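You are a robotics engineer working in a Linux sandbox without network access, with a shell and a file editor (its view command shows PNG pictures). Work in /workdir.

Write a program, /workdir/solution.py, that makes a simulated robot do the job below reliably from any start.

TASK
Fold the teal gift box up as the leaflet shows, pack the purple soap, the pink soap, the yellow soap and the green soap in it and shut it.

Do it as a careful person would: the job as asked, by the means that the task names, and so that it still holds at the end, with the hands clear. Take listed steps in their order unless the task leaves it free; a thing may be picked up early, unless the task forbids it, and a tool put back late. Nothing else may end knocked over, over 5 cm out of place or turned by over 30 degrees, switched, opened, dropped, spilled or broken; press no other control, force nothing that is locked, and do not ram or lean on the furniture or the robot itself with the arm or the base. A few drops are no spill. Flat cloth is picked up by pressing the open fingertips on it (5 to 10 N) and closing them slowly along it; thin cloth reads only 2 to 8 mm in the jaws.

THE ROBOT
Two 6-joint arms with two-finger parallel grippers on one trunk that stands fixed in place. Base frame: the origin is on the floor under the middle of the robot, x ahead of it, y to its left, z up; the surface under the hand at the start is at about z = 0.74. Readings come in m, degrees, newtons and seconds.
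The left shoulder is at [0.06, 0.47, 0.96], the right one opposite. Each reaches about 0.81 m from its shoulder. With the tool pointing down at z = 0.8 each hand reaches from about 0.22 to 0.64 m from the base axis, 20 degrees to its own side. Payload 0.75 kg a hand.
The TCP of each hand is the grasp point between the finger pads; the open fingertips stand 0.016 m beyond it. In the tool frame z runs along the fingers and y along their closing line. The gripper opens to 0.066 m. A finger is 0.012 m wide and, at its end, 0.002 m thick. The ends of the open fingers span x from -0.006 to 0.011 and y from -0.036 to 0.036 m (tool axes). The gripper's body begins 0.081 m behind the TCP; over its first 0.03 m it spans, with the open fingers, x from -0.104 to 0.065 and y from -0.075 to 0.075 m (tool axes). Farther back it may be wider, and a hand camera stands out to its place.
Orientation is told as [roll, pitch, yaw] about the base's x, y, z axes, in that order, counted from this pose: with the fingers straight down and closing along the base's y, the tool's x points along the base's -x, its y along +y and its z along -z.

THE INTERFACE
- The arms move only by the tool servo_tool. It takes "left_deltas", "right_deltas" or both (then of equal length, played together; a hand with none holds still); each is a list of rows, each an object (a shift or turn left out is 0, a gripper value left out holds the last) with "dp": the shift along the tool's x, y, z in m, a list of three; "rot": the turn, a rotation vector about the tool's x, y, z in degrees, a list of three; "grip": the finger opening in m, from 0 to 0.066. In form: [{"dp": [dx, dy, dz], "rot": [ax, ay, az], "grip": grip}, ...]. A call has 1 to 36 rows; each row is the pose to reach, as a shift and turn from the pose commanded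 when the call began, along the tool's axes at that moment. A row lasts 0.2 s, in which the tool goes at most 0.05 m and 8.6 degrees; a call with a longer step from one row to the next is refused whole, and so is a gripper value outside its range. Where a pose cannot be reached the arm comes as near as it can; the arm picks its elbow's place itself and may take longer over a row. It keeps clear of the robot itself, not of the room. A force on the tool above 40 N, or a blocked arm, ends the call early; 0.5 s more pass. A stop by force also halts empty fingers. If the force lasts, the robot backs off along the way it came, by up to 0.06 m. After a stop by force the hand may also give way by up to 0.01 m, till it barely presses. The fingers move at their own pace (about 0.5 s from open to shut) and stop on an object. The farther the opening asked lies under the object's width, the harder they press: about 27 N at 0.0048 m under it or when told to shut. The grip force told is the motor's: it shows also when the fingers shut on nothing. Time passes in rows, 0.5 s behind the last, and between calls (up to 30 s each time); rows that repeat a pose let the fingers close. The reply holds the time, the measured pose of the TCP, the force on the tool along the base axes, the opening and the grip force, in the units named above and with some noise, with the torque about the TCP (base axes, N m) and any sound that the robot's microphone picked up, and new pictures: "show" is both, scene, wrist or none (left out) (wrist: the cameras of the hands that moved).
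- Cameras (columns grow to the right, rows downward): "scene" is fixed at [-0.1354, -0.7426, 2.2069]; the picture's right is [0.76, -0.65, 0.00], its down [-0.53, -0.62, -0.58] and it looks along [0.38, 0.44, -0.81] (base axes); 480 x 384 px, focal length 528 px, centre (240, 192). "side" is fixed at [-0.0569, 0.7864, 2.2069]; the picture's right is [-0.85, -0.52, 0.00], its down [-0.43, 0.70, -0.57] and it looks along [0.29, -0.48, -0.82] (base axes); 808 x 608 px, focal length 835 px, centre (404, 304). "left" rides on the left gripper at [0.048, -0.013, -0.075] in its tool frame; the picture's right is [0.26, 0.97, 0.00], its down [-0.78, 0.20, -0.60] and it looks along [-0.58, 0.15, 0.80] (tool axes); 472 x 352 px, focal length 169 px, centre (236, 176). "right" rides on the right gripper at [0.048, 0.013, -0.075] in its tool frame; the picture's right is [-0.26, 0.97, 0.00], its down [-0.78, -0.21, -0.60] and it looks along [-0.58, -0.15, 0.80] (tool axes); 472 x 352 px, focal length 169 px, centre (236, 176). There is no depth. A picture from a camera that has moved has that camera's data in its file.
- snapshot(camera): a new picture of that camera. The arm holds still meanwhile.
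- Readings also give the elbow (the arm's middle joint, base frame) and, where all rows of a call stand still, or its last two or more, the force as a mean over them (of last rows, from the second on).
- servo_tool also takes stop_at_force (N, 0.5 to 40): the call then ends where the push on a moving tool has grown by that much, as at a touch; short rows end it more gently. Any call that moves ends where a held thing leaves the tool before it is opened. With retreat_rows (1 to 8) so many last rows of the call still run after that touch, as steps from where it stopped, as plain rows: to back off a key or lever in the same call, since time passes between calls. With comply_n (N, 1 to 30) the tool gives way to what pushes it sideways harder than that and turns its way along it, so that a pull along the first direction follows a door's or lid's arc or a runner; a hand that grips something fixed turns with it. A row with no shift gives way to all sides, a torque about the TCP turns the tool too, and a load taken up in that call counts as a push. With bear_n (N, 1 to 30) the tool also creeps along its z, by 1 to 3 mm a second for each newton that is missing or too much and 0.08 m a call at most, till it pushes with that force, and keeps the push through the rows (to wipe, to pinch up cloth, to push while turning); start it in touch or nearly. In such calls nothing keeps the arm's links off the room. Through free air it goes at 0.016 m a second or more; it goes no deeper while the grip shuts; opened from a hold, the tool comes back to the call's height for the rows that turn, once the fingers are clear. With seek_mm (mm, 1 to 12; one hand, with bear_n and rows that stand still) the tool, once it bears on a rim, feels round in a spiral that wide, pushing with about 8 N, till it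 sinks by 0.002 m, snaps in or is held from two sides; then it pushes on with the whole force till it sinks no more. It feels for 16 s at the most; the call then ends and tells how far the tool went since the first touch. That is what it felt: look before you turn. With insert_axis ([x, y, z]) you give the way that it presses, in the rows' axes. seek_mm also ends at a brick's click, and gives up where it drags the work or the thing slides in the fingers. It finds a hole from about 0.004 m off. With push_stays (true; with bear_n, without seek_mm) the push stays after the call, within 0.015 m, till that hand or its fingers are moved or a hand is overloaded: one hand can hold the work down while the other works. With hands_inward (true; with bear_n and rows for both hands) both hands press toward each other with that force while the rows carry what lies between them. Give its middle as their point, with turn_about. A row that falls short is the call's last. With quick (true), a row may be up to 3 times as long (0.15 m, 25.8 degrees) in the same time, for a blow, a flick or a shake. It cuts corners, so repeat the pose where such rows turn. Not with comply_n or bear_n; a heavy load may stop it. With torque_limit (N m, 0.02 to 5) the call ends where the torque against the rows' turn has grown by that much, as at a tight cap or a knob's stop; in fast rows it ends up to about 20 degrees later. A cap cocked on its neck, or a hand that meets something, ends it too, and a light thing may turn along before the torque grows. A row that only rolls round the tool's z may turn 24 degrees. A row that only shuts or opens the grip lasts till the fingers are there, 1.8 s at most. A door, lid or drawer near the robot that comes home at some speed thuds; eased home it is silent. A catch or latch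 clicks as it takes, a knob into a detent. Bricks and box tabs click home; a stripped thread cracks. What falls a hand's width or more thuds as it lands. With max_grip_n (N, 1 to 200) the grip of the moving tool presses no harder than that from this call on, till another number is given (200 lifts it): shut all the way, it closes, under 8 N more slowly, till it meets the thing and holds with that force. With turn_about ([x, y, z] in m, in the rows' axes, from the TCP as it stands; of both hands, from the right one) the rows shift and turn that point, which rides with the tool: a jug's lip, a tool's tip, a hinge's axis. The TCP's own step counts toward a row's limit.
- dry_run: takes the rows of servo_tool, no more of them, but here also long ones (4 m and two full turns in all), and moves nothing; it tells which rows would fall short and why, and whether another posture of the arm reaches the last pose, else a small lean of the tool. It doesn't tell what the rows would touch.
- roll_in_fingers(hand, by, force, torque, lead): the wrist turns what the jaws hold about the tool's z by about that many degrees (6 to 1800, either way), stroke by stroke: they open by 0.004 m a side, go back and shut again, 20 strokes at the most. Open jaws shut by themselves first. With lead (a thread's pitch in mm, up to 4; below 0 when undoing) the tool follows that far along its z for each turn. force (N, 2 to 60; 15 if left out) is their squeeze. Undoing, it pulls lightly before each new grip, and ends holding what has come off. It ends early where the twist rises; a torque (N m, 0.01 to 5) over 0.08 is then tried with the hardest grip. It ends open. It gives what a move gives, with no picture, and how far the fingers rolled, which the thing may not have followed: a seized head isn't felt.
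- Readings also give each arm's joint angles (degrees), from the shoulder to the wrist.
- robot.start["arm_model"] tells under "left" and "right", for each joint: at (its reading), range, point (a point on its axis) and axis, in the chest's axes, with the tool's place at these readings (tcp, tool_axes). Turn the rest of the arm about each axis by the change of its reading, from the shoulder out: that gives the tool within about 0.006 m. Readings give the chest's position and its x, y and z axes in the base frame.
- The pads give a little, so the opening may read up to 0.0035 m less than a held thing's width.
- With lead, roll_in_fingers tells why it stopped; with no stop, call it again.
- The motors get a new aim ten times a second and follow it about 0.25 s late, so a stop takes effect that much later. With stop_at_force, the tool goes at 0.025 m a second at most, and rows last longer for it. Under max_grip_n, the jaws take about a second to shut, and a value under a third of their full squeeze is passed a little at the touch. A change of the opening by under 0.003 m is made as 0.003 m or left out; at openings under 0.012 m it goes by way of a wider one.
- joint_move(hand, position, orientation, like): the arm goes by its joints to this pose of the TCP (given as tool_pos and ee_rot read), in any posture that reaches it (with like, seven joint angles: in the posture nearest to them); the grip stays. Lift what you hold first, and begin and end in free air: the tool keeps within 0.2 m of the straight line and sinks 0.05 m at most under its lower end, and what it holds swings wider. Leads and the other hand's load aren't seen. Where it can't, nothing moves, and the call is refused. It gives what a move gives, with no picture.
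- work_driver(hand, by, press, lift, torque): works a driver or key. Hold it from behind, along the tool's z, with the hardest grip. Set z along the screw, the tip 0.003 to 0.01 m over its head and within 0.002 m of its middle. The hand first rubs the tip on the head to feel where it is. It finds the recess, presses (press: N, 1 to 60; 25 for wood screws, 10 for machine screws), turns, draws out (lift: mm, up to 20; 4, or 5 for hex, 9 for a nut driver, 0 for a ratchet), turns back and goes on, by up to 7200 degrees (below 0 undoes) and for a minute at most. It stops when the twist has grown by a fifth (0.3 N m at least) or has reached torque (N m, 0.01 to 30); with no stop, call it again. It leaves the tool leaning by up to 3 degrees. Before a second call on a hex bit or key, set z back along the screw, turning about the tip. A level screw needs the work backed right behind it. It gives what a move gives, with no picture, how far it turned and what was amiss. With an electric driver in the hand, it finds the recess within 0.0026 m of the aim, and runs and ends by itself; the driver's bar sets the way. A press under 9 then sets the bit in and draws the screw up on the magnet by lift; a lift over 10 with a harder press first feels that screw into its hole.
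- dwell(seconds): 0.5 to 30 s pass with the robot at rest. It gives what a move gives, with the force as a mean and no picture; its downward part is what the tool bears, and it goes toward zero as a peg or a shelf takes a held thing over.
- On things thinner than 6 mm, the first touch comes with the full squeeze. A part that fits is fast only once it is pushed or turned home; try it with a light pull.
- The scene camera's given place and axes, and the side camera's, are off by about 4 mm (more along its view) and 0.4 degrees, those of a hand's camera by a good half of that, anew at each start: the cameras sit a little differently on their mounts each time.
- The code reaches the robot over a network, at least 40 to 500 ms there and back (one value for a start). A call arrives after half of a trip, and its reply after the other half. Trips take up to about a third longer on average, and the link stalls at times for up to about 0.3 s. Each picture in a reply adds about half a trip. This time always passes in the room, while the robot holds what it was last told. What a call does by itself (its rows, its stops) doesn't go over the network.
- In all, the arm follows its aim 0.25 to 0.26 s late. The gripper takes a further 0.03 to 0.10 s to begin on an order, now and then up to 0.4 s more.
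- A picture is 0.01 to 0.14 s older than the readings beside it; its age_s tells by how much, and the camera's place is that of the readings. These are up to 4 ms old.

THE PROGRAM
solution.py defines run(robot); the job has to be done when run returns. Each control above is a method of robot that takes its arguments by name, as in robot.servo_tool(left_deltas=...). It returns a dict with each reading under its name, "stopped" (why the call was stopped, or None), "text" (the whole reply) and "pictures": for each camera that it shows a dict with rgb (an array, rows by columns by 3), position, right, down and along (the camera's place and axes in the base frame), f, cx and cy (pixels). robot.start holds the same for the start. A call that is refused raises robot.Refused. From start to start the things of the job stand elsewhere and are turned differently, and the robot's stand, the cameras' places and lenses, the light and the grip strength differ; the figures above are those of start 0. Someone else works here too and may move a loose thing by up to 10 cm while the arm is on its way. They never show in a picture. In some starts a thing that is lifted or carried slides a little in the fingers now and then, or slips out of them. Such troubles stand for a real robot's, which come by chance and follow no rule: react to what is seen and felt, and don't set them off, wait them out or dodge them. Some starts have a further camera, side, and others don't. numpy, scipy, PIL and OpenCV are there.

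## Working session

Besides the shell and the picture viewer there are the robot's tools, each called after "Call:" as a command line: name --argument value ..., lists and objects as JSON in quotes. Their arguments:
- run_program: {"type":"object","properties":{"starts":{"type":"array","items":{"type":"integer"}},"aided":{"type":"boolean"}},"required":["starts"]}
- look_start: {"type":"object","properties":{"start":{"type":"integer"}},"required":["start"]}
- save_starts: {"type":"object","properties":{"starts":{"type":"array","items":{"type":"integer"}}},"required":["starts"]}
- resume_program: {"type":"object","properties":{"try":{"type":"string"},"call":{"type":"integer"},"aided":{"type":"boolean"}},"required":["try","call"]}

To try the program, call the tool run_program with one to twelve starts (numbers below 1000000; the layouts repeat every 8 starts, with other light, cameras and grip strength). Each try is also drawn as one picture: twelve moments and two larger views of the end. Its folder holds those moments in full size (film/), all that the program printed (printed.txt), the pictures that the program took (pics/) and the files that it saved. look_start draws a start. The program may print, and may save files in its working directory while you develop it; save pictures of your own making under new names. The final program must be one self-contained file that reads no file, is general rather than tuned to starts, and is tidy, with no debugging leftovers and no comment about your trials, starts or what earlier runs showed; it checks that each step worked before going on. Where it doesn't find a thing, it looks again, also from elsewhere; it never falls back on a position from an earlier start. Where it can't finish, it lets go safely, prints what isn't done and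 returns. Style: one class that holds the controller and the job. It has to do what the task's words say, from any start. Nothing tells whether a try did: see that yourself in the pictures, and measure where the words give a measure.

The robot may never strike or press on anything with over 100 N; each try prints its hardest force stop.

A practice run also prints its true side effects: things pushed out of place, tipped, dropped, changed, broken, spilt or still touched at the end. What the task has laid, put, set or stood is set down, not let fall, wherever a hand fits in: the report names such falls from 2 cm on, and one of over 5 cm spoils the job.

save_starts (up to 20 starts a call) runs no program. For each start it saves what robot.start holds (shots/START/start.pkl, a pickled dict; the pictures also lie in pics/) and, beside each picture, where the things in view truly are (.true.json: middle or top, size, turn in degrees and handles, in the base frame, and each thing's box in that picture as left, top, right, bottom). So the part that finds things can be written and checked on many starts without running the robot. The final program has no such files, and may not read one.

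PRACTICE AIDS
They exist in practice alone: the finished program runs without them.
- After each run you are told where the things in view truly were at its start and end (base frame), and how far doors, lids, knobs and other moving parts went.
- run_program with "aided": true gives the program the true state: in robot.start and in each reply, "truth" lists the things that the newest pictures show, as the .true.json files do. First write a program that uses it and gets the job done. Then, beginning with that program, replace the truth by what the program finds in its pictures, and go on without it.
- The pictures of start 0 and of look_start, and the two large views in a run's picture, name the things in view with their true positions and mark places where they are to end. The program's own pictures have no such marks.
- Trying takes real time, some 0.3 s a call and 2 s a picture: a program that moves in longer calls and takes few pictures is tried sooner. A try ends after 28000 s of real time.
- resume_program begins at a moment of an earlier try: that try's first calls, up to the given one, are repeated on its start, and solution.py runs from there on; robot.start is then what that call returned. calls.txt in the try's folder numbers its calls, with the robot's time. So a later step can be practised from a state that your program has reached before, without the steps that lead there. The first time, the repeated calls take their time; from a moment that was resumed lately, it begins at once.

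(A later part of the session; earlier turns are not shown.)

Call:
run_program --starts '[75,76,77,78,79,80,81,82,83,84,85,86]'

```text
start 75: the program ran to its end; ended at 984 s after 474 calls; force stops 0; side effects: none; picture: runs/131_start75/film.png
truly, at the start (base frame, m): teal gift box middle [0.385, -0.019, 0.741], turned -95.0 degrees; purple soap middle [0.331, 0.287, 0.749], turned -66.0 degrees; teal gift box inside top [0.387, -0.019, 0.743], turned -95.0 degrees; pink soap middle [0.508, 0.283, 0.749], turned -134.0 degrees; yellow soap middle [0.298, -0.246, 0.749], turned -104.0 degrees; green soap middle [0.415, -0.236, 0.749], turned -58.0 degrees; teal gift box left front ear middle [0.316, 0.12, 0.741], turned to 0.0 degrees (shut 90.0, open 0.0); teal gift box right side middle [0.373, -0.15, 0.741], turned to 0.0 degrees (shut 90.0, open 0.0); teal gift box right front ear middle [0.292, -0.143, 0.741], turned to 0.0 degrees (shut 90.0, open 0.0); teal gift box left side middle [0.397, 0.113, 0.741], turned to 0.0 degrees (shut 90.0, open 0.0); teal gift box front wall middle [0.305, -0.011, 0.741], turned to -0.0 degrees (shut 90.0, open 0.0); teal gift box wall top middle [0.282, -0.009, 0.741], turned to -0.0 degrees (shut 90.0, open 0.0); teal gift box inner wall middle [0.258, -0.007, 0.741], turned to -0.0 degrees (shut 90.0, open 0.0); teal gift box right back ear middle [0.451, -0.157, 0.741], turned to 0.0 degrees (shut 90.0, open 0.0); teal gift box left back ear middle [0.476, 0.105, 0.741], turned to 0.0 degrees (shut 90.0, open 0.0); teal gift box back wall middle [0.464, -0.026, 0.741], turned to -0.0 degrees (shut 90.0, open 0.0)
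truly, at the end (base frame, m): teal gift box middle [0.368, 0.041, 0.741], turned -178.0 degrees; purple soap middle [0.393, 0.039, 0.752], turned -177.0 degrees; teal gift box inside top [0.369, 0.04, 0.743], turned -178.0 degrees; pink soap middle [0.442, 0.042, 0.752], turned -178.0 degrees; yellow soap middle [0.345, 0.037, 0.752], turned -178.0 degrees; green soap middle [0.295, 0.033, 0.752], turned -177.0 degrees; teal gift box wall top middle [0.366, 0.097, 0.783], turned to 82.8 degrees (shut 90.0, open 0.0); teal gift box front wall middle [0.366, 0.101, 0.762], turned to 89.3 degrees (shut 90.0, open 0.0); teal gift box inner wall middle [0.366, 0.094, 0.763], turned to 96.1 degrees (shut 90.0, open 0.0); teal gift box lid flap middle [0.367, 0.089, 0.765], turned to 85.6 degrees (shut 90.0, open 0.0); teal gift box left front ear middle [0.452, 0.101, 0.762], turned to 89.5 degrees (shut 90.0, open 0.0); teal gift box lid middle [0.369, 0.034, 0.782], turned to 93.8 degrees (shut 90.0, open 0.0); teal gift box right front ear middle [0.28, 0.094, 0.762], turned to 89.5 degrees (shut 90.0, open 0.0); teal gift box left lid wing middle [0.475, 0.041, 0.767], turned to 93.4 degrees (shut 90.0, open 0.0); teal gift box left side middle [0.48, 0.046, 0.762], turned to 89.6 degrees (shut 90.0, open 0.0); teal gift box back wall middle [0.371, -0.019, 0.762], turned to 87.0 degrees (shut 90.0, open 0.0)
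truly, parts that move: teal gift box left front ear turns from 90 (shut) to 0 (open) degrees: 0 at the start, 0 to 143.1 on the way, 89.5 at the end; teal gift box right side turns from 90 (shut) to 0 (open) degrees: 0 at the start, -0.1 to 131.2 on the way, 88.6 at the end; teal gift box right front ear turns from 90 (shut) to 0 (open) degrees: 0 at the start, 0 to 141.4 on the way, 89.5 at the end; teal gift box left side turns from 90 (shut) to 0 (open) degrees: 0 at the start, -0.1 to 130.6 on the way, 89.6 at the end; teal gift box front wall turns from 90 (shut) to 0 (open) degrees: -0 at the start, -4.7 to 92.5 on the way, 89.3 at the end; teal gift box wall top turns from 90 (shut) to 0 (open) degrees: -0 at the start, -2.6 to 94.2 on the way, 82.8 at the end; teal gift box inner wall turns from 90 (shut) to 0 (open) degrees: -0 at the start, -5.3 to 122.3 on the way, 96.1 at the end; teal gift box right back ear turns from 90 (shut) to 0 (open) degrees: 0 at the start, -0.4 to 143.6 on the way, 91.4 at the end
The box is folded, packed and shut.

start 76: the program ran to its end; ended at 1038 s after 475 calls; force stops 0; side effects: none; picture: runs/131_start76/film.png
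truly, at the start (base frame, m): teal gift box middle [0.387, 0.028, 0.741], turned -59.0 degrees; purple soap middle [0.434, 0.323, 0.749], turned -83.0 degrees; teal gift box inside top [0.388, 0.029, 0.743], turned -59.0 degrees; pink soap middle [0.551, 0.316, 0.749], turned -103.0 degrees; yellow soap middle [0.508, -0.168, 0.749], turned -112.0 degrees; green soap middle [0.603, -0.264, 0.749], turned -54.0 degrees; teal gift box right front ear middle [0.386, -0.127, 0.741], turned to 0.0 degrees (shut 90.0, open 0.0); teal gift box left back ear middle [0.385, 0.182, 0.741], turned to 0.0 degrees (shut 90.0, open 0.0); teal gift box left side middle [0.318, 0.141, 0.741], turned to 0.0 degrees (shut 90.0, open 0.0); teal gift box inner wall middle [0.278, -0.038, 0.741], turned to -0.0 degrees (shut 90.0, open 0.0); teal gift box wall top middle [0.298, -0.026, 0.741], turned to -0.0 degrees (shut 90.0, open 0.0); teal gift box front wall middle [0.319, -0.014, 0.741], turned to -0.0 degrees (shut 90.0, open 0.0); teal gift box left lid wing middle [0.457, 0.214, 0.741], turned to 0.0 degrees (shut 90.0, open 0.0); teal gift box right side middle [0.456, -0.085, 0.741], turned to 0.0 degrees (shut 90.0, open 0.0); teal gift box back wall middle [0.455, 0.07, 0.741], turned to -0.0 degrees (shut 90.0, open 0.0); teal gift box lid middle [0.518, 0.108, 0.741], turned to -0.0 degrees (shut 90.0, open 0.0)
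truly, at the end (base frame, m): teal gift box middle [0.372, 0.053, 0.741], turned -177.0 degrees; purple soap middle [0.398, 0.048, 0.752], turned -174.0 degrees; teal gift box inside top [0.372, 0.051, 0.743], turned -177.0 degrees; pink soap middle [0.446, 0.052, 0.752], turned -177.0 degrees; yellow soap middle [0.348, 0.045, 0.752], turned -176.0 degrees; green soap middle [0.299, 0.044, 0.752], turned -176.0 degrees; teal gift box wall top middle [0.369, 0.109, 0.783], turned to 82.0 degrees (shut 90.0, open 0.0); teal gift box front wall middle [0.369, 0.112, 0.762], turned to 89.3 degrees (shut 90.0, open 0.0); teal gift box inner wall middle [0.369, 0.105, 0.763], turned to 96.9 degrees (shut 90.0, open 0.0); teal gift box lid flap middle [0.369, 0.101, 0.765], turned to 85.6 degrees (shut 90.0, open 0.0); teal gift box left front ear middle [0.455, 0.114, 0.762], turned to 89.5 degrees (shut 90.0, open 0.0); teal gift box lid middle [0.372, 0.046, 0.782], turned to 93.9 degrees (shut 90.0, open 0.0); teal gift box right front ear middle [0.283, 0.104, 0.762], turned to 89.5 degrees (shut 90.0, open 0.0); teal gift box left lid wing middle [0.478, 0.054, 0.767], turned to 95.6 degrees (shut 90.0, open 0.0); teal gift box left side middle [0.484, 0.06, 0.762], turned to 89.5 degrees (shut 90.0, open 0.0); teal gift box back wall middle [0.375, -0.007, 0.762], turned to 87.0 degrees (shut 90.0, open 0.0)
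truly, parts that move: teal gift box right front ear turns from 90 (shut) to 0 (open) degrees: 0 at the start, 0 to 141.9 on the way, 89.5 at the end; teal gift box left back ear turns from 90 (shut) to 0 (open) degrees: 0 at the start, -0.7 to 143.4 on the way, 91.4 at the end; teal gift box left side turns from 90 (shut) to 0 (open) degrees: 0 at the start, -0.1 to 129.7 on the way, 89.5 at the end; teal gift box inner wall turns from 90 (shut) to 0 (open) degrees: -0 at the start, -6.3 to 122.9 on the way, 96.9 at the end; teal gift box wall top turns from 90 (shut) to 0 (open) degrees: -0 at the start, -3.1 to 94.1 on the way, 82 at the end; teal gift box front wall turns from 90 (shut) to 0 (open) degrees: -0 at the start, -0 to 92.4 on the way, 89.3 at the end; teal gift box left lid wing turns from 90 (shut) to 0 (open) degrees: 0 at the start, 0 to 160.9 on the way, 95.6 at the end; teal gift box right side turns from 90 (shut) to 0 (open) degrees: 0 at the start, -0.1 to 130.2 on the way, 88.5 at the end
The box is folded, packed and shut.

start 77: the program ran to its end; ended at 1331 s after 567 calls; force stops 0; side effects: none; picture: runs/131_start77/film.png
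truly, at the start (base frame, m): teal gift box middle [0.403, 0.03, 0.741], turned -87.0 degrees; purple soap middle [0.4, 0.305, 0.749], turned -98.0 degrees; teal gift box inside top [0.404, 0.03, 0.743], turned -87.0 degrees; pink soap middle [0.583, 0.272, 0.749], turned -66.0 degrees; yellow soap middle [0.308, -0.215, 0.749], turned -73.0 degrees; green soap middle [0.587, -0.198, 0.749], turned -85.0 degrees; teal gift box left side middle [0.395, 0.162, 0.741], turned to 0.0 degrees (shut 90.0, open 0.0); teal gift box left front ear middle [0.314, 0.157, 0.741], turned to 0.0 degrees (shut 90.0, open 0.0); teal gift box left back ear middle [0.474, 0.166, 0.741], turned to 0.0 degrees (shut 90.0, open 0.0); teal gift box right front ear middle [0.329, -0.106, 0.741], turned to 0.0 degrees (shut 90.0, open 0.0); teal gift box right side middle [0.41, -0.102, 0.741], turned to 0.0 degrees (shut 90.0, open 0.0); teal gift box front wall middle [0.323, 0.025, 0.741], turned to -0.0 degrees (shut 90.0, open 0.0); teal gift box wall top middle [0.299, 0.024, 0.741], turned to -0.0 degrees (shut 90.0, open 0.0); teal gift box back wall middle [0.482, 0.034, 0.741], turned to -0.0 degrees (shut 90.0, open 0.0); teal gift box left lid wing middle [0.552, 0.161, 0.741], turned to 0.0 degrees (shut 90.0, open 0.0); teal gift box inner wall middle [0.276, 0.023, 0.741], turned to -0.0 degrees (shut 90.0, open 0.0)
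truly, at the end (base frame, m): teal gift box middle [0.371, 0.05, 0.741], turned -178.0 degrees; purple soap middle [0.394, 0.042, 0.752], turned -178.0 degrees; teal gift box inside top [0.371, 0.048, 0.743], turned -178.0 degrees; yellow soap middle [0.348, 0.045, 0.752], turned -178.0 degrees; green soap middle [0.298, 0.043, 0.752], turned -179.0 degrees; teal gift box wall top middle [0.369, 0.106, 0.783], turned to 83.1 degrees (shut 90.0, open 0.0); teal gift box front wall middle [0.369, 0.109, 0.762], turned to 89.3 degrees (shut 90.0, open 0.0); teal gift box inner wall middle [0.369, 0.102, 0.763], turned to 95.8 degrees (shut 90.0, open 0.0); teal gift box lid flap middle [0.37, 0.098, 0.763], turned to 84.9 degrees (shut 90.0, open 0.0); teal gift box left front ear middle [0.455, 0.109, 0.762], turned to 89.5 degrees (shut 90.0, open 0.0); teal gift box lid middle [0.371, 0.043, 0.781], turned to 94.5 degrees (shut 90.0, open 0.0); teal gift box right front ear middle [0.283, 0.103, 0.762], turned to 89.5 degrees (shut 90.0, open 0.0); teal gift box left lid wing middle [0.477, 0.049, 0.766], turned to 96.1 degrees (shut 90.0, open 0.0); teal gift box back wall middle [0.373, -0.01, 0.762], turned to 87.0 degrees (shut 90.0, open 0.0); teal gift box left side middle [0.483, 0.054, 0.762], turned to 89.6 degrees (shut 90.0, open 0.0); teal gift box right lid wing middle [0.266, 0.041, 0.766], turned to 94.6 degrees (shut 90.0, open 0.0)
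truly, parts that move: teal gift box left side turns from 90 (shut) to 0 (open) degrees: 0 at the start, 0 to 134.4 on the way, 89.6 at the end; teal gift box left front ear turns from 90 (shut) to 0 (open) degrees: 0 at the start, 0 to 144.4 on the way, 89.5 at the end; teal gift box left back ear turns from 90 (shut) to 0 (open) degrees: 0 at the start, -0.5 to 144.1 on the way, 91.6 at the end; teal gift box right front ear turns from 90 (shut) to 0 (open) degrees: 0 at the start, 0 to 144.8 on the way, 89.5 at the end; teal gift box right side turns from 90 (shut) to 0 (open) degrees: 0 at the start, 0 to 133.2 on the way, 89.2 at the end; teal gift box front wall turns from 90 (shut) to 0 (open) degrees: -0 at the start, -14.5 to 92 on the way, 89.3 at the end; teal gift box wall top turns from 90 (shut) to 0 (open) degrees: -0 at the start, -2.5 to 94 on the way, 83.1 at the end; teal gift box back wall turns from 90 (shut) to 0 (open) degrees: -0 at the start, -1.2 to 90.7 on the way, 87 at the end
park soap: the right hand cannot reach [ 0.568 -0.164  0.825]
The box is folded, packed and shut.

start 78: the program ran to its end; ended at 1160 s after 547 calls; force stops 0; side effects: none; picture: runs/131_start78/film.png
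truly, at the start (base frame, m): teal gift box middle [0.401, 0.014, 0.741], turned -93.0 degrees; purple soap middle [0.382, 0.235, 0.749], turned -72.0 degrees; teal gift box inside top [0.403, 0.014, 0.743], turned -93.0 degrees; pink soap middle [0.556, 0.276, 0.749], turned -66.0 degrees; yellow soap middle [0.467, -0.233, 0.749], turned -88.0 degrees; green soap middle [0.616, -0.274, 0.749], turned -95.0 degrees; teal gift box right front ear middle [0.313, -0.114, 0.741], turned to 0.0 degrees (shut 90.0, open 0.0); teal gift box left front ear middle [0.327, 0.15, 0.741], turned to 0.0 degrees (shut 90.0, open 0.0); teal gift box right side middle [0.394, -0.118, 0.741], turned to 0.0 degrees (shut 90.0, open 0.0); teal gift box left side middle [0.409, 0.146, 0.741], turned to 0.0 degrees (shut 90.0, open 0.0); teal gift box front wall middle [0.322, 0.018, 0.741], turned to -0.0 degrees (shut 90.0, open 0.0); teal gift box wall top middle [0.298, 0.019, 0.741], turned to -0.0 degrees (shut 90.0, open 0.0); teal gift box inner wall middle [0.274, 0.021, 0.741], turned to -0.0 degrees (shut 90.0, open 0.0); teal gift box right back ear middle [0.473, -0.122, 0.741], turned to 0.0 degrees (shut 90.0, open 0.0); teal gift box left back ear middle [0.487, 0.141, 0.741], turned to 0.0 degrees (shut 90.0, open 0.0); teal gift box back wall middle [0.481, 0.009, 0.741], turned to -0.0 degrees (shut 90.0, open 0.0)
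truly, at the end (base frame, m): teal gift box middle [0.365, 0.052, 0.741], turned -176.0 degrees; purple soap middle [0.39, 0.051, 0.752], turned -176.0 degrees; teal gift box inside top [0.365, 0.05, 0.743], turned -176.0 degrees; yellow soap middle [0.342, 0.042, 0.752], turned -177.0 degrees; green soap middle [0.293, 0.041, 0.752], turned -176.0 degrees; teal gift box wall top middle [0.362, 0.108, 0.783], turned to 81.0 degrees (shut 90.0, open 0.0); teal gift box front wall middle [0.362, 0.111, 0.762], turned to 89.3 degrees (shut 90.0, open 0.0); teal gift box lid flap middle [0.362, 0.099, 0.766], turned to 86.1 degrees (shut 90.0, open 0.0); teal gift box inner wall middle [0.362, 0.104, 0.764], turned to 97.8 degrees (shut 90.0, open 0.0); teal gift box left front ear middle [0.448, 0.113, 0.762], turned to 89.5 degrees (shut 90.0, open 0.0); teal gift box lid middle [0.366, 0.044, 0.782], turned to 93.2 degrees (shut 90.0, open 0.0); teal gift box right front ear middle [0.276, 0.102, 0.762], turned to 89.5 degrees (shut 90.0, open 0.0); teal gift box left side middle [0.477, 0.059, 0.762], turned to 89.1 degrees (shut 90.0, open 0.0); teal gift box back wall middle [0.369, -0.009, 0.762], turned to 87.0 degrees (shut 90.0, open 0.0); teal gift box right lid wing middle [0.261, 0.04, 0.768], turned to 98.7 degrees (shut 90.0, open 0.0); teal gift box right side middle [0.254, 0.045, 0.762], turned to 89.1 degrees (shut 90.0, open 0.0)
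truly, parts that move: teal gift box right front ear turns from 90 (shut) to 0 (open) degrees: 0 at the start, 0 to 143.4 on the way, 89.5 at the end; teal gift box left front ear turns from 90 (shut) to 0 (open) degrees: 0 at the start, -2.1 to 141.1 on the way, 89.5 at the end; teal gift box right side turns from 90 (shut) to 0 (open) degrees: 0 at the start, 0 to 132.6 on the way, 89.1 at the end; teal gift box left side turns from 90 (shut) to 0 (open) degrees: 0 at the start, 0 to 135.4 on the way, 89.1 at the end; teal gift box front wall turns from 90 (shut) to 0 (open) degrees: -0 at the start, -6.8 to 92.1 on the way, 89.3 at the end; teal gift box wall top turns from 90 (shut) to 0 (open) degrees: -0 at the start, -3.3 to 94 on the way, 81 at the end; teal gift box inner wall turns from 90 (shut) to 0 (open) degrees: -0 at the start, -6.3 to 121.6 on the way, 97.8 at the end; teal gift box right back ear turns from 90 (shut) to 0 (open) degrees: 0 at the start, -0.2 to 144.5 on the way, 89.5 at the end
pack soap: the purple soap is not where it was
The box is folded, packed and shut.

start 79: the program ran to its end; ended at 1129 s after 517 calls; force stops 0; side effects: none; picture: runs/131_start79/film.png
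truly, at the start (base frame, m): teal gift box middle [0.402, -0.002, 0.741], turned -84.0 degrees; purple soap middle [0.443, 0.202, 0.749], turned -75.0 degrees; teal gift box inside top [0.404, -0.002, 0.743], turned -84.0 degrees; pink soap middle [0.613, 0.293, 0.749], turned -123.0 degrees; yellow soap middle [0.379, -0.273, 0.749], turned -95.0 degrees; green soap middle [0.563, -0.224, 0.749], turned -65.0 degrees; teal gift box right front ear middle [0.335, -0.142, 0.741], turned to 0.0 degrees (shut 90.0, open 0.0); teal gift box right side middle [0.416, -0.133, 0.741], turned to 0.0 degrees (shut 90.0, open 0.0); teal gift box right back ear middle [0.494, -0.125, 0.741], turned to 0.0 degrees (shut 90.0, open 0.0); teal gift box left front ear middle [0.307, 0.121, 0.741], turned to 0.0 degrees (shut 90.0, open 0.0); teal gift box left side middle [0.388, 0.13, 0.741], turned to 0.0 degrees (shut 90.0, open 0.0); teal gift box front wall middle [0.323, -0.01, 0.741], turned to -0.0 degrees (shut 90.0, open 0.0); teal gift box wall top middle [0.299, -0.013, 0.741], turned to -0.0 degrees (shut 90.0, open 0.0); teal gift box inner wall middle [0.276, -0.015, 0.741], turned to -0.0 degrees (shut 90.0, open 0.0); teal gift box right lid wing middle [0.571, -0.107, 0.741], turned to 0.0 degrees (shut 90.0, open 0.0); teal gift box back wall middle [0.481, 0.006, 0.741], turned to -0.0 degrees (shut 90.0, open 0.0)
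truly, at the end (base frame, m): teal gift box middle [0.369, 0.049, 0.741], turned -176.0 degrees; purple soap middle [0.399, 0.042, 0.752], turned -174.0 degrees; teal gift box inside top [0.369, 0.047, 0.743], turned -176.0 degrees; pink soap middle [0.443, 0.049, 0.752], turned -176.0 degrees; yellow soap middle [0.345, 0.044, 0.752], turned -176.0 degrees; green soap middle [0.295, 0.04, 0.752], turned -176.0 degrees; teal gift box wall top middle [0.365, 0.105, 0.783], turned to 82.5 degrees (shut 90.0, open 0.0); teal gift box front wall middle [0.364, 0.108, 0.762], turned to 89.3 degrees (shut 90.0, open 0.0); teal gift box inner wall middle [0.365, 0.101, 0.763], turned to 96.4 degrees (shut 90.0, open 0.0); teal gift box lid flap middle [0.365, 0.097, 0.765], turned to 85.8 degrees (shut 90.0, open 0.0); teal gift box left front ear middle [0.45, 0.111, 0.762], turned to 89.5 degrees (shut 90.0, open 0.0); teal gift box lid middle [0.369, 0.042, 0.782], turned to 93.6 degrees (shut 90.0, open 0.0); teal gift box right front ear middle [0.279, 0.099, 0.762], turned to 89.5 degrees (shut 90.0, open 0.0); teal gift box left lid wing middle [0.473, 0.051, 0.767], turned to 100.1 degrees (shut 90.0, open 0.0); teal gift box left side middle [0.48, 0.057, 0.762], turned to 89.5 degrees (shut 90.0, open 0.0); teal gift box back wall middle [0.373, -0.011, 0.762], turned to 87.0 degrees (shut 90.0, open 0.0)
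truly, parts that move: teal gift box right front ear turns from 90 (shut) to 0 (open) degrees: 0 at the start, 0 to 143 on the way, 89.5 at the end; teal gift box right side turns from 90 (shut) to 0 (open) degrees: 0 at the start, -0.1 to 130.2 on the way, 88.6 at the end; teal gift box right back ear turns from 90 (shut) to 0 (open) degrees: 0 at the start, -0.2 to 144.6 on the way, 91.6 at the end; teal gift box left front ear turns from 90 (shut) to 0 (open) degrees: 0 at the start, 0 to 141.6 on the way, 89.5 at the end; teal gift box left side turns from 90 (shut) to 0 (open) degrees: 0 at the start, -0.1 to 133.3 on the way, 89.5 at the end; teal gift box front wall turns from 90 (shut) to 0 (open) degrees: -0 at the start, -10.5 to 92.1 on the way, 89.3 at the end; teal gift box wall top turns from 90 (shut) to 0 (open) degrees: -0 at the start, -4.3 to 94 on the way, 82.5 at the end; teal gift box inner wall turns from 90 (shut) to 0 (open) degrees: -0 at the start, -7.7 to 121.3 on the way, 96.4 at the end
pack soap: the right hand holds 0.0 mm
The box is folded, packed and shut.

start 80: the program ran to its end; ended at 1063 s after 492 calls; force stops 0; side effects: none; picture: runs/131_start80/film.png
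truly, at the start (base frame, m): teal gift box middle [0.388, -0.002, 0.741], turned -101.0 degrees; purple soap middle [0.404, 0.27, 0.749], turned -46.0 degrees; teal gift box inside top [0.389, -0.002, 0.743], turned -101.0 degrees; pink soap middle [0.604, 0.185, 0.749], turned -60.0 degrees; yellow soap middle [0.395, -0.284, 0.749], turned -68.0 degrees; green soap middle [0.506, -0.23, 0.749], turned -107.0 degrees; teal gift box right back ear middle [0.441, -0.146, 0.741], turned to 0.0 degrees (shut 90.0, open 0.0); teal gift box right side middle [0.363, -0.131, 0.741], turned to 0.0 degrees (shut 90.0, open 0.0); teal gift box right lid wing middle [0.519, -0.151, 0.741], turned to 0.0 degrees (shut 90.0, open 0.0); teal gift box right front ear middle [0.283, -0.116, 0.741], turned to 0.0 degrees (shut 90.0, open 0.0); teal gift box back wall middle [0.466, -0.017, 0.741], turned to -0.0 degrees (shut 90.0, open 0.0); teal gift box left front ear middle [0.333, 0.143, 0.741], turned to 0.0 degrees (shut 90.0, open 0.0); teal gift box lid middle [0.539, -0.031, 0.741], turned to -0.0 degrees (shut 90.0, open 0.0); teal gift box left side middle [0.413, 0.128, 0.741], turned to 0.0 degrees (shut 90.0, open 0.0); teal gift box front wall middle [0.309, 0.013, 0.741], turned to -0.0 degrees (shut 90.0, open 0.0); teal gift box wall top middle [0.286, 0.018, 0.741], turned to -0.0 degrees (shut 90.0, open 0.0)
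truly, at the end (base frame, m): teal gift box middle [0.368, 0.047, 0.741], turned -177.0 degrees; purple soap middle [0.391, 0.04, 0.752], turned -174.0 degrees; teal gift box inside top [0.368, 0.045, 0.743], turned -177.0 degrees; pink soap middle [0.442, 0.046, 0.752], turned -176.0 degrees; green soap middle [0.293, 0.039, 0.752], turned -177.0 degrees; teal gift box wall top middle [0.365, 0.103, 0.783], turned to 82.6 degrees (shut 90.0, open 0.0); teal gift box front wall middle [0.365, 0.106, 0.762], turned to 89.3 degrees (shut 90.0, open 0.0); teal gift box inner wall middle [0.365, 0.099, 0.763], turned to 96.3 degrees (shut 90.0, open 0.0); teal gift box lid flap middle [0.365, 0.095, 0.764], turned to 85.4 degrees (shut 90.0, open 0.0); teal gift box left front ear middle [0.451, 0.107, 0.762], turned to 89.5 degrees (shut 90.0, open 0.0); teal gift box lid middle [0.368, 0.04, 0.781], turned to 94.0 degrees (shut 90.0, open 0.0); teal gift box right front ear middle [0.279, 0.099, 0.762], turned to 89.5 degrees (shut 90.0, open 0.0); teal gift box left lid wing middle [0.473, 0.047, 0.767], turned to 98.2 degrees (shut 90.0, open 0.0); teal gift box left side middle [0.479, 0.053, 0.762], turned to 89.6 degrees (shut 90.0, open 0.0); teal gift box back wall middle [0.371, -0.013, 0.762], turned to 87.0 degrees (shut 90.0, open 0.0); teal gift box right lid wing middle [0.262, 0.037, 0.767], turned to 94.6 degrees (shut 90.0, open 0.0)
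truly, parts that move: teal gift box right back ear turns from 90 (shut) to 0 (open) degrees: 0 at the start, 0 to 145.3 on the way, 91.9 at the end; teal gift box right side turns from 90 (shut) to 0 (open) degrees: 0 at the start, 0 to 129.9 on the way, 88.6 at the end; teal gift box right lid wing turns from 90 (shut) to 0 (open) degrees: 0 at the start, 0 to 158.8 on the way, 94.6 at the end; teal gift box right front ear turns from 90 (shut) to 0 (open) degrees: 0 at the start, 0 to 142.4 on the way, 89.5 at the end; teal gift box back wall turns from 90 (shut) to 0 (open) degrees: -0 at the start, -1.2 to 90.8 on the way, 87 at the end; teal gift box left front ear turns from 90 (shut) to 0 (open) degrees: 0 at the start, 0 to 142.8 on the way, 89.5 at the end; teal gift box lid turns from 90 (shut) to 0 (open) degrees: -0 at the start, -0.4 to 94 on the way, 94 at the end; teal gift box left side turns from 90 (shut) to 0 (open) degrees: 0 at the start, 0 to 133.2 on the way, 89.6 at the end
The box is folded, packed and shut.

start 81: the program ran to its end; ended at 1076 s after 498 calls; force stops 0; side effects: none; picture: runs/131_start81/film.png
truly, at the start (base frame, m): teal gift box middle [0.38, 0.002, 0.741], turned -94.0 degrees; purple soap middle [0.305, 0.281, 0.749], turned -85.0 degrees; teal gift box inside top [0.382, 0.002, 0.743], turned -94.0 degrees; pink soap middle [0.574, 0.206, 0.749], turned -94.0 degrees; yellow soap middle [0.306, -0.218, 0.749], turned -99.0 degrees; green soap middle [0.549, -0.213, 0.749], turned -49.0 degrees; teal gift box left side middle [0.39, 0.133, 0.741], turned to 0.0 degrees (shut 90.0, open 0.0); teal gift box left front ear middle [0.309, 0.139, 0.741], turned to 0.0 degrees (shut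 90.0, open 0.0); teal gift box left back ear middle [0.469, 0.127, 0.741], turned to 0.0 degrees (shut 90.0, open 0.0); teal gift box right front ear middle [0.29, -0.124, 0.741], turned to 0.0 degrees (shut 90.0, open 0.0); teal gift box right side middle [0.371, -0.13, 0.741], turned to 0.0 degrees (shut 90.0, open 0.0); teal gift box left lid wing middle [0.546, 0.112, 0.741], turned to 0.0 degrees (shut 90.0, open 0.0); teal gift box front wall middle [0.301, 0.007, 0.741], turned to -0.0 degrees (shut 90.0, open 0.0); teal gift box right back ear middle [0.45, -0.136, 0.741], turned to 0.0 degrees (shut 90.0, open 0.0); teal gift box wall top middle [0.277, 0.009, 0.741], turned to -0.0 degrees (shut 90.0, open 0.0); teal gift box back wall middle [0.46, -0.004, 0.741], turned to -0.0 degrees (shut 90.0, open 0.0)
truly, at the end (base frame, m): teal gift box middle [0.37, 0.04, 0.741], turned -179.0 degrees; purple soap middle [0.393, 0.035, 0.752], turned -177.0 degrees; teal gift box inside top [0.37, 0.039, 0.743], turned -179.0 degrees; pink soap middle [0.444, 0.036, 0.752], turned -179.0 degrees; yellow soap middle [0.347, 0.032, 0.752], turned -179.0 degrees; green soap middle [0.296, 0.031, 0.752], turned -178.0 degrees; teal gift box wall top middle [0.369, 0.096, 0.783], turned to 82.4 degrees (shut 90.0, open 0.0); teal gift box front wall middle [0.369, 0.1, 0.762], turned to 89.3 degrees (shut 90.0, open 0.0); teal gift box inner wall middle [0.369, 0.093, 0.763], turned to 96.5 degrees (shut 90.0, open 0.0); teal gift box lid flap middle [0.369, 0.088, 0.764], turned to 85.1 degrees (shut 90.0, open 0.0); teal gift box left front ear middle [0.455, 0.098, 0.762], turned to 89.5 degrees (shut 90.0, open 0.0); teal gift box lid middle [0.37, 0.033,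 0.781], turned to 94.4 degrees (shut 90.0, open 0.0); teal gift box right front ear middle [0.283, 0.094, 0.762], turned to 89.5 degrees (shut 90.0, open 0.0); teal gift box left lid wing middle [0.475, 0.038, 0.766], turned to 97.9 degrees (shut 90.0, open 0.0); teal gift box left side middle [0.481, 0.043, 0.762], turned to 89.5 degrees (shut 90.0, open 0.0); teal gift box back wall middle [0.371, -0.02, 0.762], turned to 87.0 degrees (shut 90.0, open 0.0)
truly, parts that move: teal gift box left side turns from 90 (shut) to 0 (open) degrees: 0 at the start, -0.1 to 131.1 on the way, 89.5 at the end; teal gift box left front ear turns from 90 (shut) to 0 (open) degrees: 0 at the start, 0 to 140 on the way, 89.5 at the end; teal gift box left back ear turns from 90 (shut) to 0 (open) degrees: 0 at the start, 0 to 144.2 on the way, 91.3 at the end; teal gift box right front ear turns from 90 (shut) to 0 (open) degrees: 0 at the start, 0 to 144.7 on the way, 89.5 at the end; teal gift box right side turns from 90 (shut) to 0 (open) degrees: 0 at the start, -0.1 to 133.9 on the way, 88.6 at the end; teal gift box left lid wing turns from 90 (shut) to 0 (open) degrees: 0 at the start, 0 to 163.7 on the way, 97.9 at the end; teal gift box front wall turns from 90 (shut) to 0 (open) degrees: -0 at the start, -2.6 to 92.5 on the way, 89.3 at the end; teal gift box right back ear turns from 90 (shut) to 0 (open) degrees: 0 at the start, 0 to 143.7 on the way, 91.3 at the end
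The box is folded, packed and shut.

start 82: the program ran to its end; ended at 1044 s after 484 calls; force stops 0; side effects: none; picture: runs/131_start82/film.png
truly, at the start (base frame, m): teal gift box middle [0.395, 0.04, 0.741], turned -89.0 degrees; purple soap middle [0.426, 0.257, 0.749], turned -124.0 degrees; teal gift box inside top [0.397, 0.04, 0.743], turned -89.0 degrees; pink soap middle [0.587, 0.273, 0.749], turned -65.0 degrees; yellow soap middle [0.304, -0.189, 0.749], turned -130.0 degrees; green soap middle [0.476, -0.22, 0.749], turned -68.0 degrees; teal gift box left front ear middle [0.311, 0.17, 0.741], turned to 0.0 degrees (shut 90.0, open 0.0); teal gift box left side middle [0.392, 0.172, 0.741], turned to 0.0 degrees (shut 90.0, open 0.0); teal gift box front wall middle [0.316, 0.038, 0.741], turned to -0.0 degrees (shut 90.0, open 0.0); teal gift box wall top middle [0.292, 0.037, 0.741], turned to -0.0 degrees (shut 90.0, open 0.0); teal gift box inner wall middle [0.268, 0.037, 0.741], turned to -0.0 degrees (shut 90.0, open 0.0); teal gift box right front ear middle [0.317, -0.094, 0.741], turned to 0.0 degrees (shut 90.0, open 0.0); teal gift box right side middle [0.399, -0.093, 0.741], turned to 0.0 degrees (shut 90.0, open 0.0); teal gift box left back ear middle [0.471, 0.173, 0.741], turned to 0.0 degrees (shut 90.0, open 0.0); teal gift box back wall middle [0.475, 0.041, 0.741], turned to -0.0 degrees (shut 90.0, open 0.0); teal gift box right back ear middle [0.478, -0.09, 0.741], turned to 0.0 degrees (shut 90.0, open 0.0)
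truly, at the end (base frame, m): teal gift box middle [0.379, 0.06, 0.741], turned -176.0 degrees; purple soap middle [0.403, 0.058, 0.752], turned -176.0 degrees; teal gift box inside top [0.379, 0.058, 0.743], turned -176.0 degrees; yellow soap middle [0.355, 0.057, 0.752], turned -175.0 degrees; green soap middle [0.306, 0.053, 0.752], turned -175.0 degrees; teal gift box wall top middle [0.375, 0.116, 0.783], turned to 82.8 degrees (shut 90.0, open 0.0); teal gift box front wall middle [0.375, 0.119, 0.762], turned to 89.3 degrees (shut 90.0, open 0.0); teal gift box inner wall middle [0.375, 0.112, 0.763], turned to 96.2 degrees (shut 90.0, open 0.0); teal gift box lid middle [0.379, 0.055, 0.78], turned to 92.6 degrees (shut 90.0, open 0.0); teal gift box left front ear middle [0.461, 0.122, 0.762], turned to 89.5 degrees (shut 90.0, open 0.0); teal gift box right front ear middle [0.289, 0.11, 0.762], turned to 89.5 degrees (shut 90.0, open 0.0); teal gift box left lid wing middle [0.484, 0.064, 0.765], turned to 97.9 degrees (shut 90.0, open 0.0); teal gift box left side middle [0.49, 0.068, 0.762], turned to 89.3 degrees (shut 90.0, open 0.0); teal gift box right lid wing middle [0.274, 0.049, 0.765], turned to 97.7 degrees (shut 90.0, open 0.0); teal gift box right side middle [0.267, 0.052, 0.762], turned to 89.3 degrees (shut 90.0, open 0.0); teal gift box back wall middle [0.383, 0.001, 0.762], turned to 89.8 degrees (shut 90.0, open 0.0)
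truly, parts that move: teal gift box left front ear turns from 90 (shut) to 0 (open) degrees: 0 at the start, 0 to 142.5 on the way, 89.5 at the end; teal gift box left side turns from 90 (shut) to 0 (open) degrees: 0 at the start, 0 to 132.7 on the way, 89.3 at the end; teal gift box front wall turns from 90 (shut) to 0 (open) degrees: -0 at the start, -3.7 to 92.4 on the way, 89.3 at the end; teal gift box wall top turns from 90 (shut) to 0 (open) degrees: -0 at the start, -3.6 to 94 on the way, 82.8 at the end; teal gift box inner wall turns from 90 (shut) to 0 (open) degrees: -0 at the start, -6.2 to 121.4 on the way, 96.2 at the end; teal gift box right front ear turns from 90 (shut) to 0 (open) degrees: 0 at the start, 0 to 142.4 on the way, 89.5 at the end; teal gift box right side turns from 90 (shut) to 0 (open) degrees: 0 at the start, 0 to 134.3 on the way, 89.3 at the end; teal gift box left back ear turns from 90 (shut) to 0 (open) degrees: 0 at the start, -0.1 to 142.1 on the way, 89.5 at the end
The box is folded, packed and shut.

start 83: the program ran to its end; ended at 1010 s after 472 calls; force stops 0; side effects: none; picture: runs/131_start83/film.png
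truly, at the start (base frame, m): teal gift box middle [0.385, -0.019, 0.741], turned -95.0 degrees; purple soap middle [0.331, 0.287, 0.749], turned -66.0 degrees; teal gift box inside top [0.387, -0.019, 0.743], turned -95.0 degrees; pink soap middle [0.508, 0.283, 0.749], turned -134.0 degrees; yellow soap middle [0.298, -0.246, 0.749], turned -104.0 degrees; green soap middle [0.415, -0.236, 0.749], turned -58.0 degrees; teal gift box left front ear middle [0.316, 0.12, 0.741], turned to 0.0 degrees (shut 90.0, open 0.0); teal gift box left side middle [0.397, 0.113, 0.741], turned to 0.0 degrees (shut 90.0, open 0.0); teal gift box left back ear middle [0.476, 0.105, 0.741], turned to 0.0 degrees (shut 90.0, open 0.0); teal gift box front wall middle [0.305, -0.011, 0.741], turned to -0.0 degrees (shut 90.0, open 0.0); teal gift box wall top middle [0.282, -0.009, 0.741], turned to -0.0 degrees (shut 90.0, open 0.0); teal gift box inner wall middle [0.258, -0.007, 0.741], turned to -0.0 degrees (shut 90.0, open 0.0); teal gift box right front ear middle [0.292, -0.143, 0.741], turned to 0.0 degrees (shut 90.0, open 0.0); teal gift box back wall middle [0.464, -0.026, 0.741], turned to -0.0 degrees (shut 90.0, open 0.0); teal gift box left lid wing middle [0.552, 0.088, 0.741], turned to 0.0 degrees (shut 90.0, open 0.0); teal gift box right side middle [0.373, -0.15, 0.741], turned to 0.0 degrees (shut 90.0, open 0.0)
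truly, at the end (base frame, m): teal gift box middle [0.369, 0.044, 0.741], turned -179.0 degrees; purple soap middle [0.391, 0.042, 0.752], turned -178.0 degrees; teal gift box inside top [0.369, 0.042, 0.743], turned -179.0 degrees; pink soap middle [0.441, 0.044, 0.752], turned -179.0 degrees; teal gift box wall top middle [0.368, 0.1, 0.783], turned to 84.1 degrees (shut 90.0, open 0.0); teal gift box front wall middle [0.368, 0.103, 0.762], turned to 89.3 degrees (shut 90.0, open 0.0); teal gift box lid flap middle [0.369, 0.092, 0.766], turned to 86.1 degrees (shut 90.0, open 0.0); teal gift box inner wall middle [0.368, 0.096, 0.763], turned to 94.8 degrees (shut 90.0, open 0.0); teal gift box left front ear middle [0.455, 0.101, 0.762], turned to 89.5 degrees (shut 90.0, open 0.0); teal gift box lid middle [0.369, 0.037, 0.782], turned to 93.3 degrees (shut 90.0, open 0.0); teal gift box left side middle [0.481, 0.046, 0.762], turned to 89.1 degrees (shut 90.0, open 0.0); teal gift box back wall middle [0.37, -0.016, 0.762], turned to 87.0 degrees (shut 90.0, open 0.0); teal gift box right side middle [0.258, 0.042, 0.762], turned to 89.4 degrees (shut 90.0, open 0.0); teal gift box left back ear middle [0.459, -0.011, 0.762], turned to 89.4 degrees (shut 90.0, open 0.0); box leaflet middle [0.789, -0.103, 0.873], turned -99.0 degrees
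truly, parts that move: teal gift box left front ear turns from 90 (shut) to 0 (open) degrees: 0 at the start, 0 to 143.1 on the way, 89.5 at the end; teal gift box left side turns from 90 (shut) to 0 (open) degrees: 0 at the start, -0.1 to 129.1 on the way, 89.1 at the end; teal gift box left back ear turns from 90 (shut) to 0 (open) degrees: 0 at the start, -0.1 to 144.2 on the way, 89.4 at the end; teal gift box front wall turns from 90 (shut) to 0 (open) degrees: -0 at the start, -8.3 to 92.5 on the way, 89.3 at the end; teal gift box wall top turns from 90 (shut) to 0 (open) degrees: -0 at the start, -2.1 to 95 on the way, 84.1 at the end; teal gift box inner wall turns from 90 (shut) to 0 (open) degrees: -0 at the start, -3.4 to 122.8 on the way, 94.8 at the end; teal gift box right front ear turns from 90 (shut) to 0 (open) degrees: 0 at the start, -0.3 to 142.4 on the way, 89.5 at the end; teal gift box back wall turns from 90 (shut) to 0 (open) degrees: -0 at the start, -0.6 to 90.7 on the way, 87 at the end
The box is folded, packed and shut.

start 84: the program ran to its end; ended at 1157 s after 537 calls; force stops 2, the hardest at 40 N; side effects: none; picture: runs/131_start84/film.png
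truly, at the start (base frame, m): teal gift box middle [0.387, 0.028, 0.741], turned -59.0 degrees; purple soap middle [0.434, 0.323, 0.749], turned -83.0 degrees; teal gift box inside top [0.388, 0.029, 0.743], turned -59.0 degrees; pink soap middle [0.551, 0.316, 0.749], turned -103.0 degrees; yellow soap middle [0.508, -0.168, 0.749], turned -112.0 degrees; green soap middle [0.603, -0.264, 0.749], turned -54.0 degrees; teal gift box left back ear middle [0.385, 0.182, 0.741], turned to 0.0 degrees (shut 90.0, open 0.0); teal gift box left side middle [0.318, 0.141, 0.741], turned to 0.0 degrees (shut 90.0, open 0.0); teal gift box left lid wing middle [0.457, 0.214, 0.741], turned to 0.0 degrees (shut 90.0, open 0.0); teal gift box back wall middle [0.455, 0.07, 0.741], turned to -0.0 degrees (shut 90.0, open 0.0); teal gift box left front ear middle [0.249, 0.098, 0.741], turned to -0.0 degrees (shut 90.0, open 0.0); teal gift box lid middle [0.518, 0.108, 0.741], turned to -0.0 degrees (shut 90.0, open 0.0); teal gift box inner wall middle [0.278, -0.038, 0.741], turned to -0.0 degrees (shut 90.0, open 0.0); teal gift box wall top middle [0.298, -0.026, 0.741], turned to -0.0 degrees (shut 90.0, open 0.0); teal gift box front wall middle [0.319, -0.014, 0.741], turned to -0.0 degrees (shut 90.0, open 0.0); teal gift box lid flap middle [0.578, 0.145, 0.741], turned to 0.0 degrees (shut 90.0, open 0.0)
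truly, at the end (base frame, m): teal gift box middle [0.371, 0.056, 0.741], turned -178.0 degrees; purple soap middle [0.395, 0.049, 0.752], turned -179.0 degrees; teal gift box inside top [0.371, 0.055, 0.743], turned -178.0 degrees; pink soap middle [0.443, 0.051, 0.752], turned -179.0 degrees; yellow soap middle [0.347, 0.045, 0.752], turned -179.0 degrees; green soap middle [0.298, 0.043, 0.752], turned -179.0 degrees; teal gift box wall top middle [0.369, 0.112, 0.783], turned to 81.7 degrees (shut 90.0, open 0.0); teal gift box front wall middle [0.369, 0.116, 0.762], turned to 89.3 degrees (shut 90.0, open 0.0); teal gift box inner wall middle [0.369, 0.109, 0.763], turned to 97.2 degrees (shut 90.0, open 0.0); teal gift box lid flap middle [0.369, 0.104, 0.765], turned to 85.6 degrees (shut 90.0, open 0.0); teal gift box lid middle [0.371, 0.049, 0.782], turned to 93.8 degrees (shut 90.0, open 0.0); teal gift box right front ear middle [0.283, 0.11, 0.762], turned to 89.5 degrees (shut 90.0, open 0.0); teal gift box left lid wing middle [0.476, 0.054, 0.767], turned to 96.1 degrees (shut 90.0, open 0.0); teal gift box left side middle [0.482, 0.059, 0.762], turned to 89.5 degrees (shut 90.0, open 0.0); teal gift box back wall middle [0.372, -0.004, 0.762], turned to 87.0 degrees (shut 90.0, open 0.0); teal gift box right lid wing middle [0.267, 0.049, 0.767], turned to 103.0 degrees (shut 90.0, open 0.0)
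truly, parts that move: teal gift box left back ear turns from 90 (shut) to 0 (open) degrees: 0 at the start, -0.1 to 142.4 on the way, 93.1 at the end; teal gift box left side turns from 90 (shut) to 0 (open) degrees: 0 at the start, -0.1 to 128.2 on the way, 89.5 at the end; teal gift box left lid wing turns from 90 (shut) to 0 (open) degrees: 0 at the start, 0 to 161 on the way, 96.1 at the end; teal gift box back wall turns from 90 (shut) to 0 (open) degrees: -0 at the start, -0.4 to 90.7 on the way, 87 at the end; teal gift box left front ear turns from 90 (shut) to 0 (open) degrees: -0 at the start, -0.6 to 139.9 on the way, 89.5 at the end; teal gift box lid turns from 90 (shut) to 0 (open) degrees: -0 at the start, -0.1 to 93.8 on the way, 93.8 at the end; teal gift box inner wall turns from 90 (shut) to 0 (open) degrees: -0 at the start, -5.4 to 121.4 on the way, 97.2 at the end; teal gift box wall top turns from 90 (shut) to 0 (open) degrees: -0 at the start, -2.5 to 94 on the way, 81.7 at the end
lock front: the arm was stopped in row 3 (left hand): the force on the tool passed its limit at 40 N (the readings are from after the stop); the commanded pose is now the measured one
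The box is folded, packed and shut.

start 85: the program ran to its end; ended at 1219 s after 486 calls; force stops 0; side effects: none; picture: runs/131_start85/film.png
truly, at the start (base frame, m): teal gift box middle [0.403, 0.03, 0.741], turned -87.0 degrees; purple soap middle [0.4, 0.305, 0.749], turned -98.0 degrees; teal gift box inside top [0.404, 0.03, 0.743], turned -87.0 degrees; pink soap middle [0.583, 0.272, 0.749], turned -66.0 degrees; yellow soap middle [0.308, -0.215, 0.749], turned -73.0 degrees; green soap middle [0.587, -0.198, 0.749], turned -85.0 degrees; teal gift box left side middle [0.395, 0.162, 0.741], turned to 0.0 degrees (shut 90.0, open 0.0); teal gift box left front ear middle [0.314, 0.157, 0.741], turned to 0.0 degrees (shut 90.0, open 0.0); teal gift box right side middle [0.41, -0.102, 0.741], turned to 0.0 degrees (shut 90.0, open 0.0); teal gift box left back ear middle [0.474, 0.166, 0.741], turned to 0.0 degrees (shut 90.0, open 0.0); teal gift box right front ear middle [0.329, -0.107, 0.741], turned to 0.0 degrees (shut 90.0, open 0.0); teal gift box right back ear middle [0.489, -0.097, 0.741], turned to 0.0 degrees (shut 90.0, open 0.0); teal gift box front wall middle [0.323, 0.025, 0.741], turned to -0.0 degrees (shut 90.0, open 0.0); teal gift box wall top middle [0.299, 0.024, 0.741], turned to -0.0 degrees (shut 90.0, open 0.0); teal gift box left lid wing middle [0.552, 0.16, 0.741], turned to 0.0 degrees (shut 90.0, open 0.0); teal gift box back wall middle [0.482, 0.034, 0.741], turned to -0.0 degrees (shut 90.0, open 0.0)
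truly, at the end (base frame, m): teal gift box middle [0.37, 0.051, 0.741], turned -177.0 degrees; purple soap middle [0.394, 0.045, 0.752], turned -177.0 degrees; teal gift box inside top [0.37, 0.049, 0.743], turned -177.0 degrees; pink soap middle [0.444, 0.045, 0.752], turned -177.0 degrees; yellow soap middle [0.349, 0.044, 0.752], turned 179.0 degrees; green soap middle [0.296, 0.041, 0.752], turned -178.0 degrees; teal gift box wall top middle [0.367, 0.107, 0.783], turned to 82.4 degrees (shut 90.0, open 0.0); teal gift box front wall middle [0.367, 0.11, 0.762], turned to 89.3 degrees (shut 90.0, open 0.0); teal gift box inner wall middle [0.367, 0.103, 0.763], turned to 96.5 degrees (shut 90.0, open 0.0); teal gift box lid flap middle [0.368, 0.098, 0.763], turned to 84.8 degrees (shut 90.0, open 0.0); teal gift box left front ear middle [0.453, 0.11, 0.762], turned to 89.5 degrees (shut 90.0, open 0.0); teal gift box lid middle [0.37, 0.044, 0.781], turned to 94.7 degrees (shut 90.0, open 0.0); teal gift box right front ear middle [0.281, 0.103, 0.762], turned to 89.5 degrees (shut 90.0, open 0.0); teal gift box left lid wing middle [0.474, 0.05, 0.766], turned to 99.1 degrees (shut 90.0, open 0.0); teal gift box left side middle [0.481, 0.056, 0.762], turned to 89.8 degrees (shut 90.0, open 0.0); teal gift box back wall middle [0.372, -0.009, 0.762], turned to 87.1 degrees (shut 90.0, open 0.0)
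truly, parts that move: teal gift box left side turns from 90 (shut) to 0 (open) degrees: 0 at the start, -0.1 to 131.7 on the way, 89.8 at the end; teal gift box left front ear turns from 90 (shut) to 0 (open) degrees: 0 at the start, 0 to 141.7 on the way, 89.5 at the end; teal gift box right side turns from 90 (shut) to 0 (open) degrees: 0 at the start, -0.1 to 129.8 on the way, 88.6 at the end; teal gift box left back ear turns from 90 (shut) to 0 (open) degrees: 0 at the start, 0 to 144 on the way, 91.7 at the end; teal gift box right front ear turns from 90 (shut) to 0 (open) degrees: 0 at the start, 0 to 144.3 on the way, 89.5 at the end; teal gift box right back ear turns from 90 (shut) to 0 (open) degrees: 0 at the start, 0 to 144.6 on the way, 91.7 at the end; teal gift box front wall turns from 90 (shut) to 0 (open) degrees: -0 at the start, -2.5 to 92.5 on the way, 89.3 at the end; teal gift box wall top turns from 90 (shut) to 0 (open) degrees: -0 at the start, -3.3 to 94 on the way, 82.4 at the end
The box is folded, packed and shut.

start 86: the program ran to its end; ended at 1102 s after 533 calls; force stops 0; side effects: none; picture: runs/131_start86/film.png
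truly, at the start (base frame, m): teal gift box middle [0.401, 0.014, 0.741], turned -93.0 degrees; purple soap middle [0.382, 0.235, 0.749], turned -72.0 degrees; teal gift box inside top [0.403, 0.014, 0.743], turned -93.0 degrees; pink soap middle [0.556, 0.277, 0.749], turned -66.0 degrees; yellow soap middle [0.467, -0.233, 0.749], turned -88.0 degrees; green soap middle [0.616, -0.274, 0.749], turned -95.0 degrees; teal gift box left front ear middle [0.327, 0.15, 0.741], turned to 0.0 degrees (shut 90.0, open 0.0); teal gift box left side middle [0.409, 0.146, 0.741], turned to 0.0 degrees (shut 90.0, open 0.0); teal gift box front wall middle [0.322, 0.018, 0.741], turned to -0.0 degrees (shut 90.0, open 0.0); teal gift box wall top middle [0.298, 0.02, 0.741], turned to -0.0 degrees (shut 90.0, open 0.0); teal gift box inner wall middle [0.274, 0.021, 0.741], turned to -0.0 degrees (shut 90.0, open 0.0); teal gift box right front ear middle [0.313, -0.113, 0.741], turned to 0.0 degrees (shut 90.0, open 0.0); teal gift box right side middle [0.394, -0.118, 0.741], turned to 0.0 degrees (shut 90.0, open 0.0); teal gift box left back ear middle [0.487, 0.141, 0.741], turned to 0.0 degrees (shut 90.0, open 0.0); teal gift box back wall middle [0.481, 0.009, 0.741], turned to -0.0 degrees (shut 90.0, open 0.0); teal gift box right back ear middle [0.473, -0.122, 0.741], turned to 0.0 degrees (shut 90.0, open 0.0)
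truly, at the end (base frame, m): teal gift box middle [0.369, 0.049, 0.741], turned -179.0 degrees; purple soap middle [0.393, 0.044, 0.752], turned -179.0 degrees; teal gift box inside top [0.369, 0.048, 0.743], turned -179.0 degrees; pink soap middle [0.441, 0.044, 0.752], turned -179.0 degrees; yellow soap middle [0.348, 0.042, 0.752], turned -179.0 degrees; green soap middle [0.295, 0.046, 0.752], turned 179.0 degrees; teal gift box wall top middle [0.368, 0.105, 0.783], turned to 83.0 degrees (shut 90.0, open 0.0); teal gift box front wall middle [0.367, 0.109, 0.762], turned to 89.3 degrees (shut 90.0, open 0.0); teal gift box inner wall middle [0.368, 0.102, 0.763], turned to 96.0 degrees (shut 90.0, open 0.0); teal gift box lid flap middle [0.368, 0.097, 0.76], turned to 83.4 degrees (shut 90.0, open 0.0); teal gift box left front ear middle [0.453, 0.107, 0.762], turned to 89.5 degrees (shut 90.0, open 0.0); teal gift box lid middle [0.369, 0.042, 0.779], turned to 96.1 degrees (shut 90.0, open 0.0); teal gift box right front ear middle [0.282, 0.104, 0.762], turned to 89.5 degrees (shut 90.0, open 0.0); teal gift box left lid wing middle [0.474, 0.046, 0.764], turned to 96.1 degrees (shut 90.0, open 0.0); teal gift box left side middle [0.48, 0.052, 0.762], turned to 89.8 degrees (shut 90.0, open 0.0); teal gift box back wall middle [0.37, -0.011, 0.762], turned to 87.3 degrees (shut 90.0, open 0.0)
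truly, parts that move: teal gift box left front ear turns from 90 (shut) to 0 (open) degrees: 0 at the start, 0 to 143.1 on the way, 89.5 at the end; teal gift box left side turns from 90 (shut) to 0 (open) degrees: 0 at the start, 0 to 133 on the way, 89.8 at the end; teal gift box front wall turns from 90 (shut) to 0 (open) degrees: -0 at the start, -14.8 to 92.3 on the way, 89.3 at the end; teal gift box wall top turns from 90 (shut) to 0 (open) degrees: -0 at the start, -2.6 to 94.4 on the way, 83 at the end; teal gift box inner wall turns from 90 (shut) to 0 (open) degrees: -0 at the start, -5.3 to 121.7 on the way, 96 at the end; teal gift box right front ear turns from 90 (shut) to 0 (open) degrees: 0 at the start, -0.1 to 142.8 on the way, 89.5 at the end; teal gift box right side turns from 90 (shut) to 0 (open) degrees: 0 at the start, -0.1 to 133.2 on the way, 88.6 at the end; teal gift box left back ear turns from 90 (shut) to 0 (open) degrees: 0 at the start, 0 to 143.7 on the way, 89.4 at the end
pack soap: the left hand holds 0.0 mm
The box is folded, packed and shut.
```

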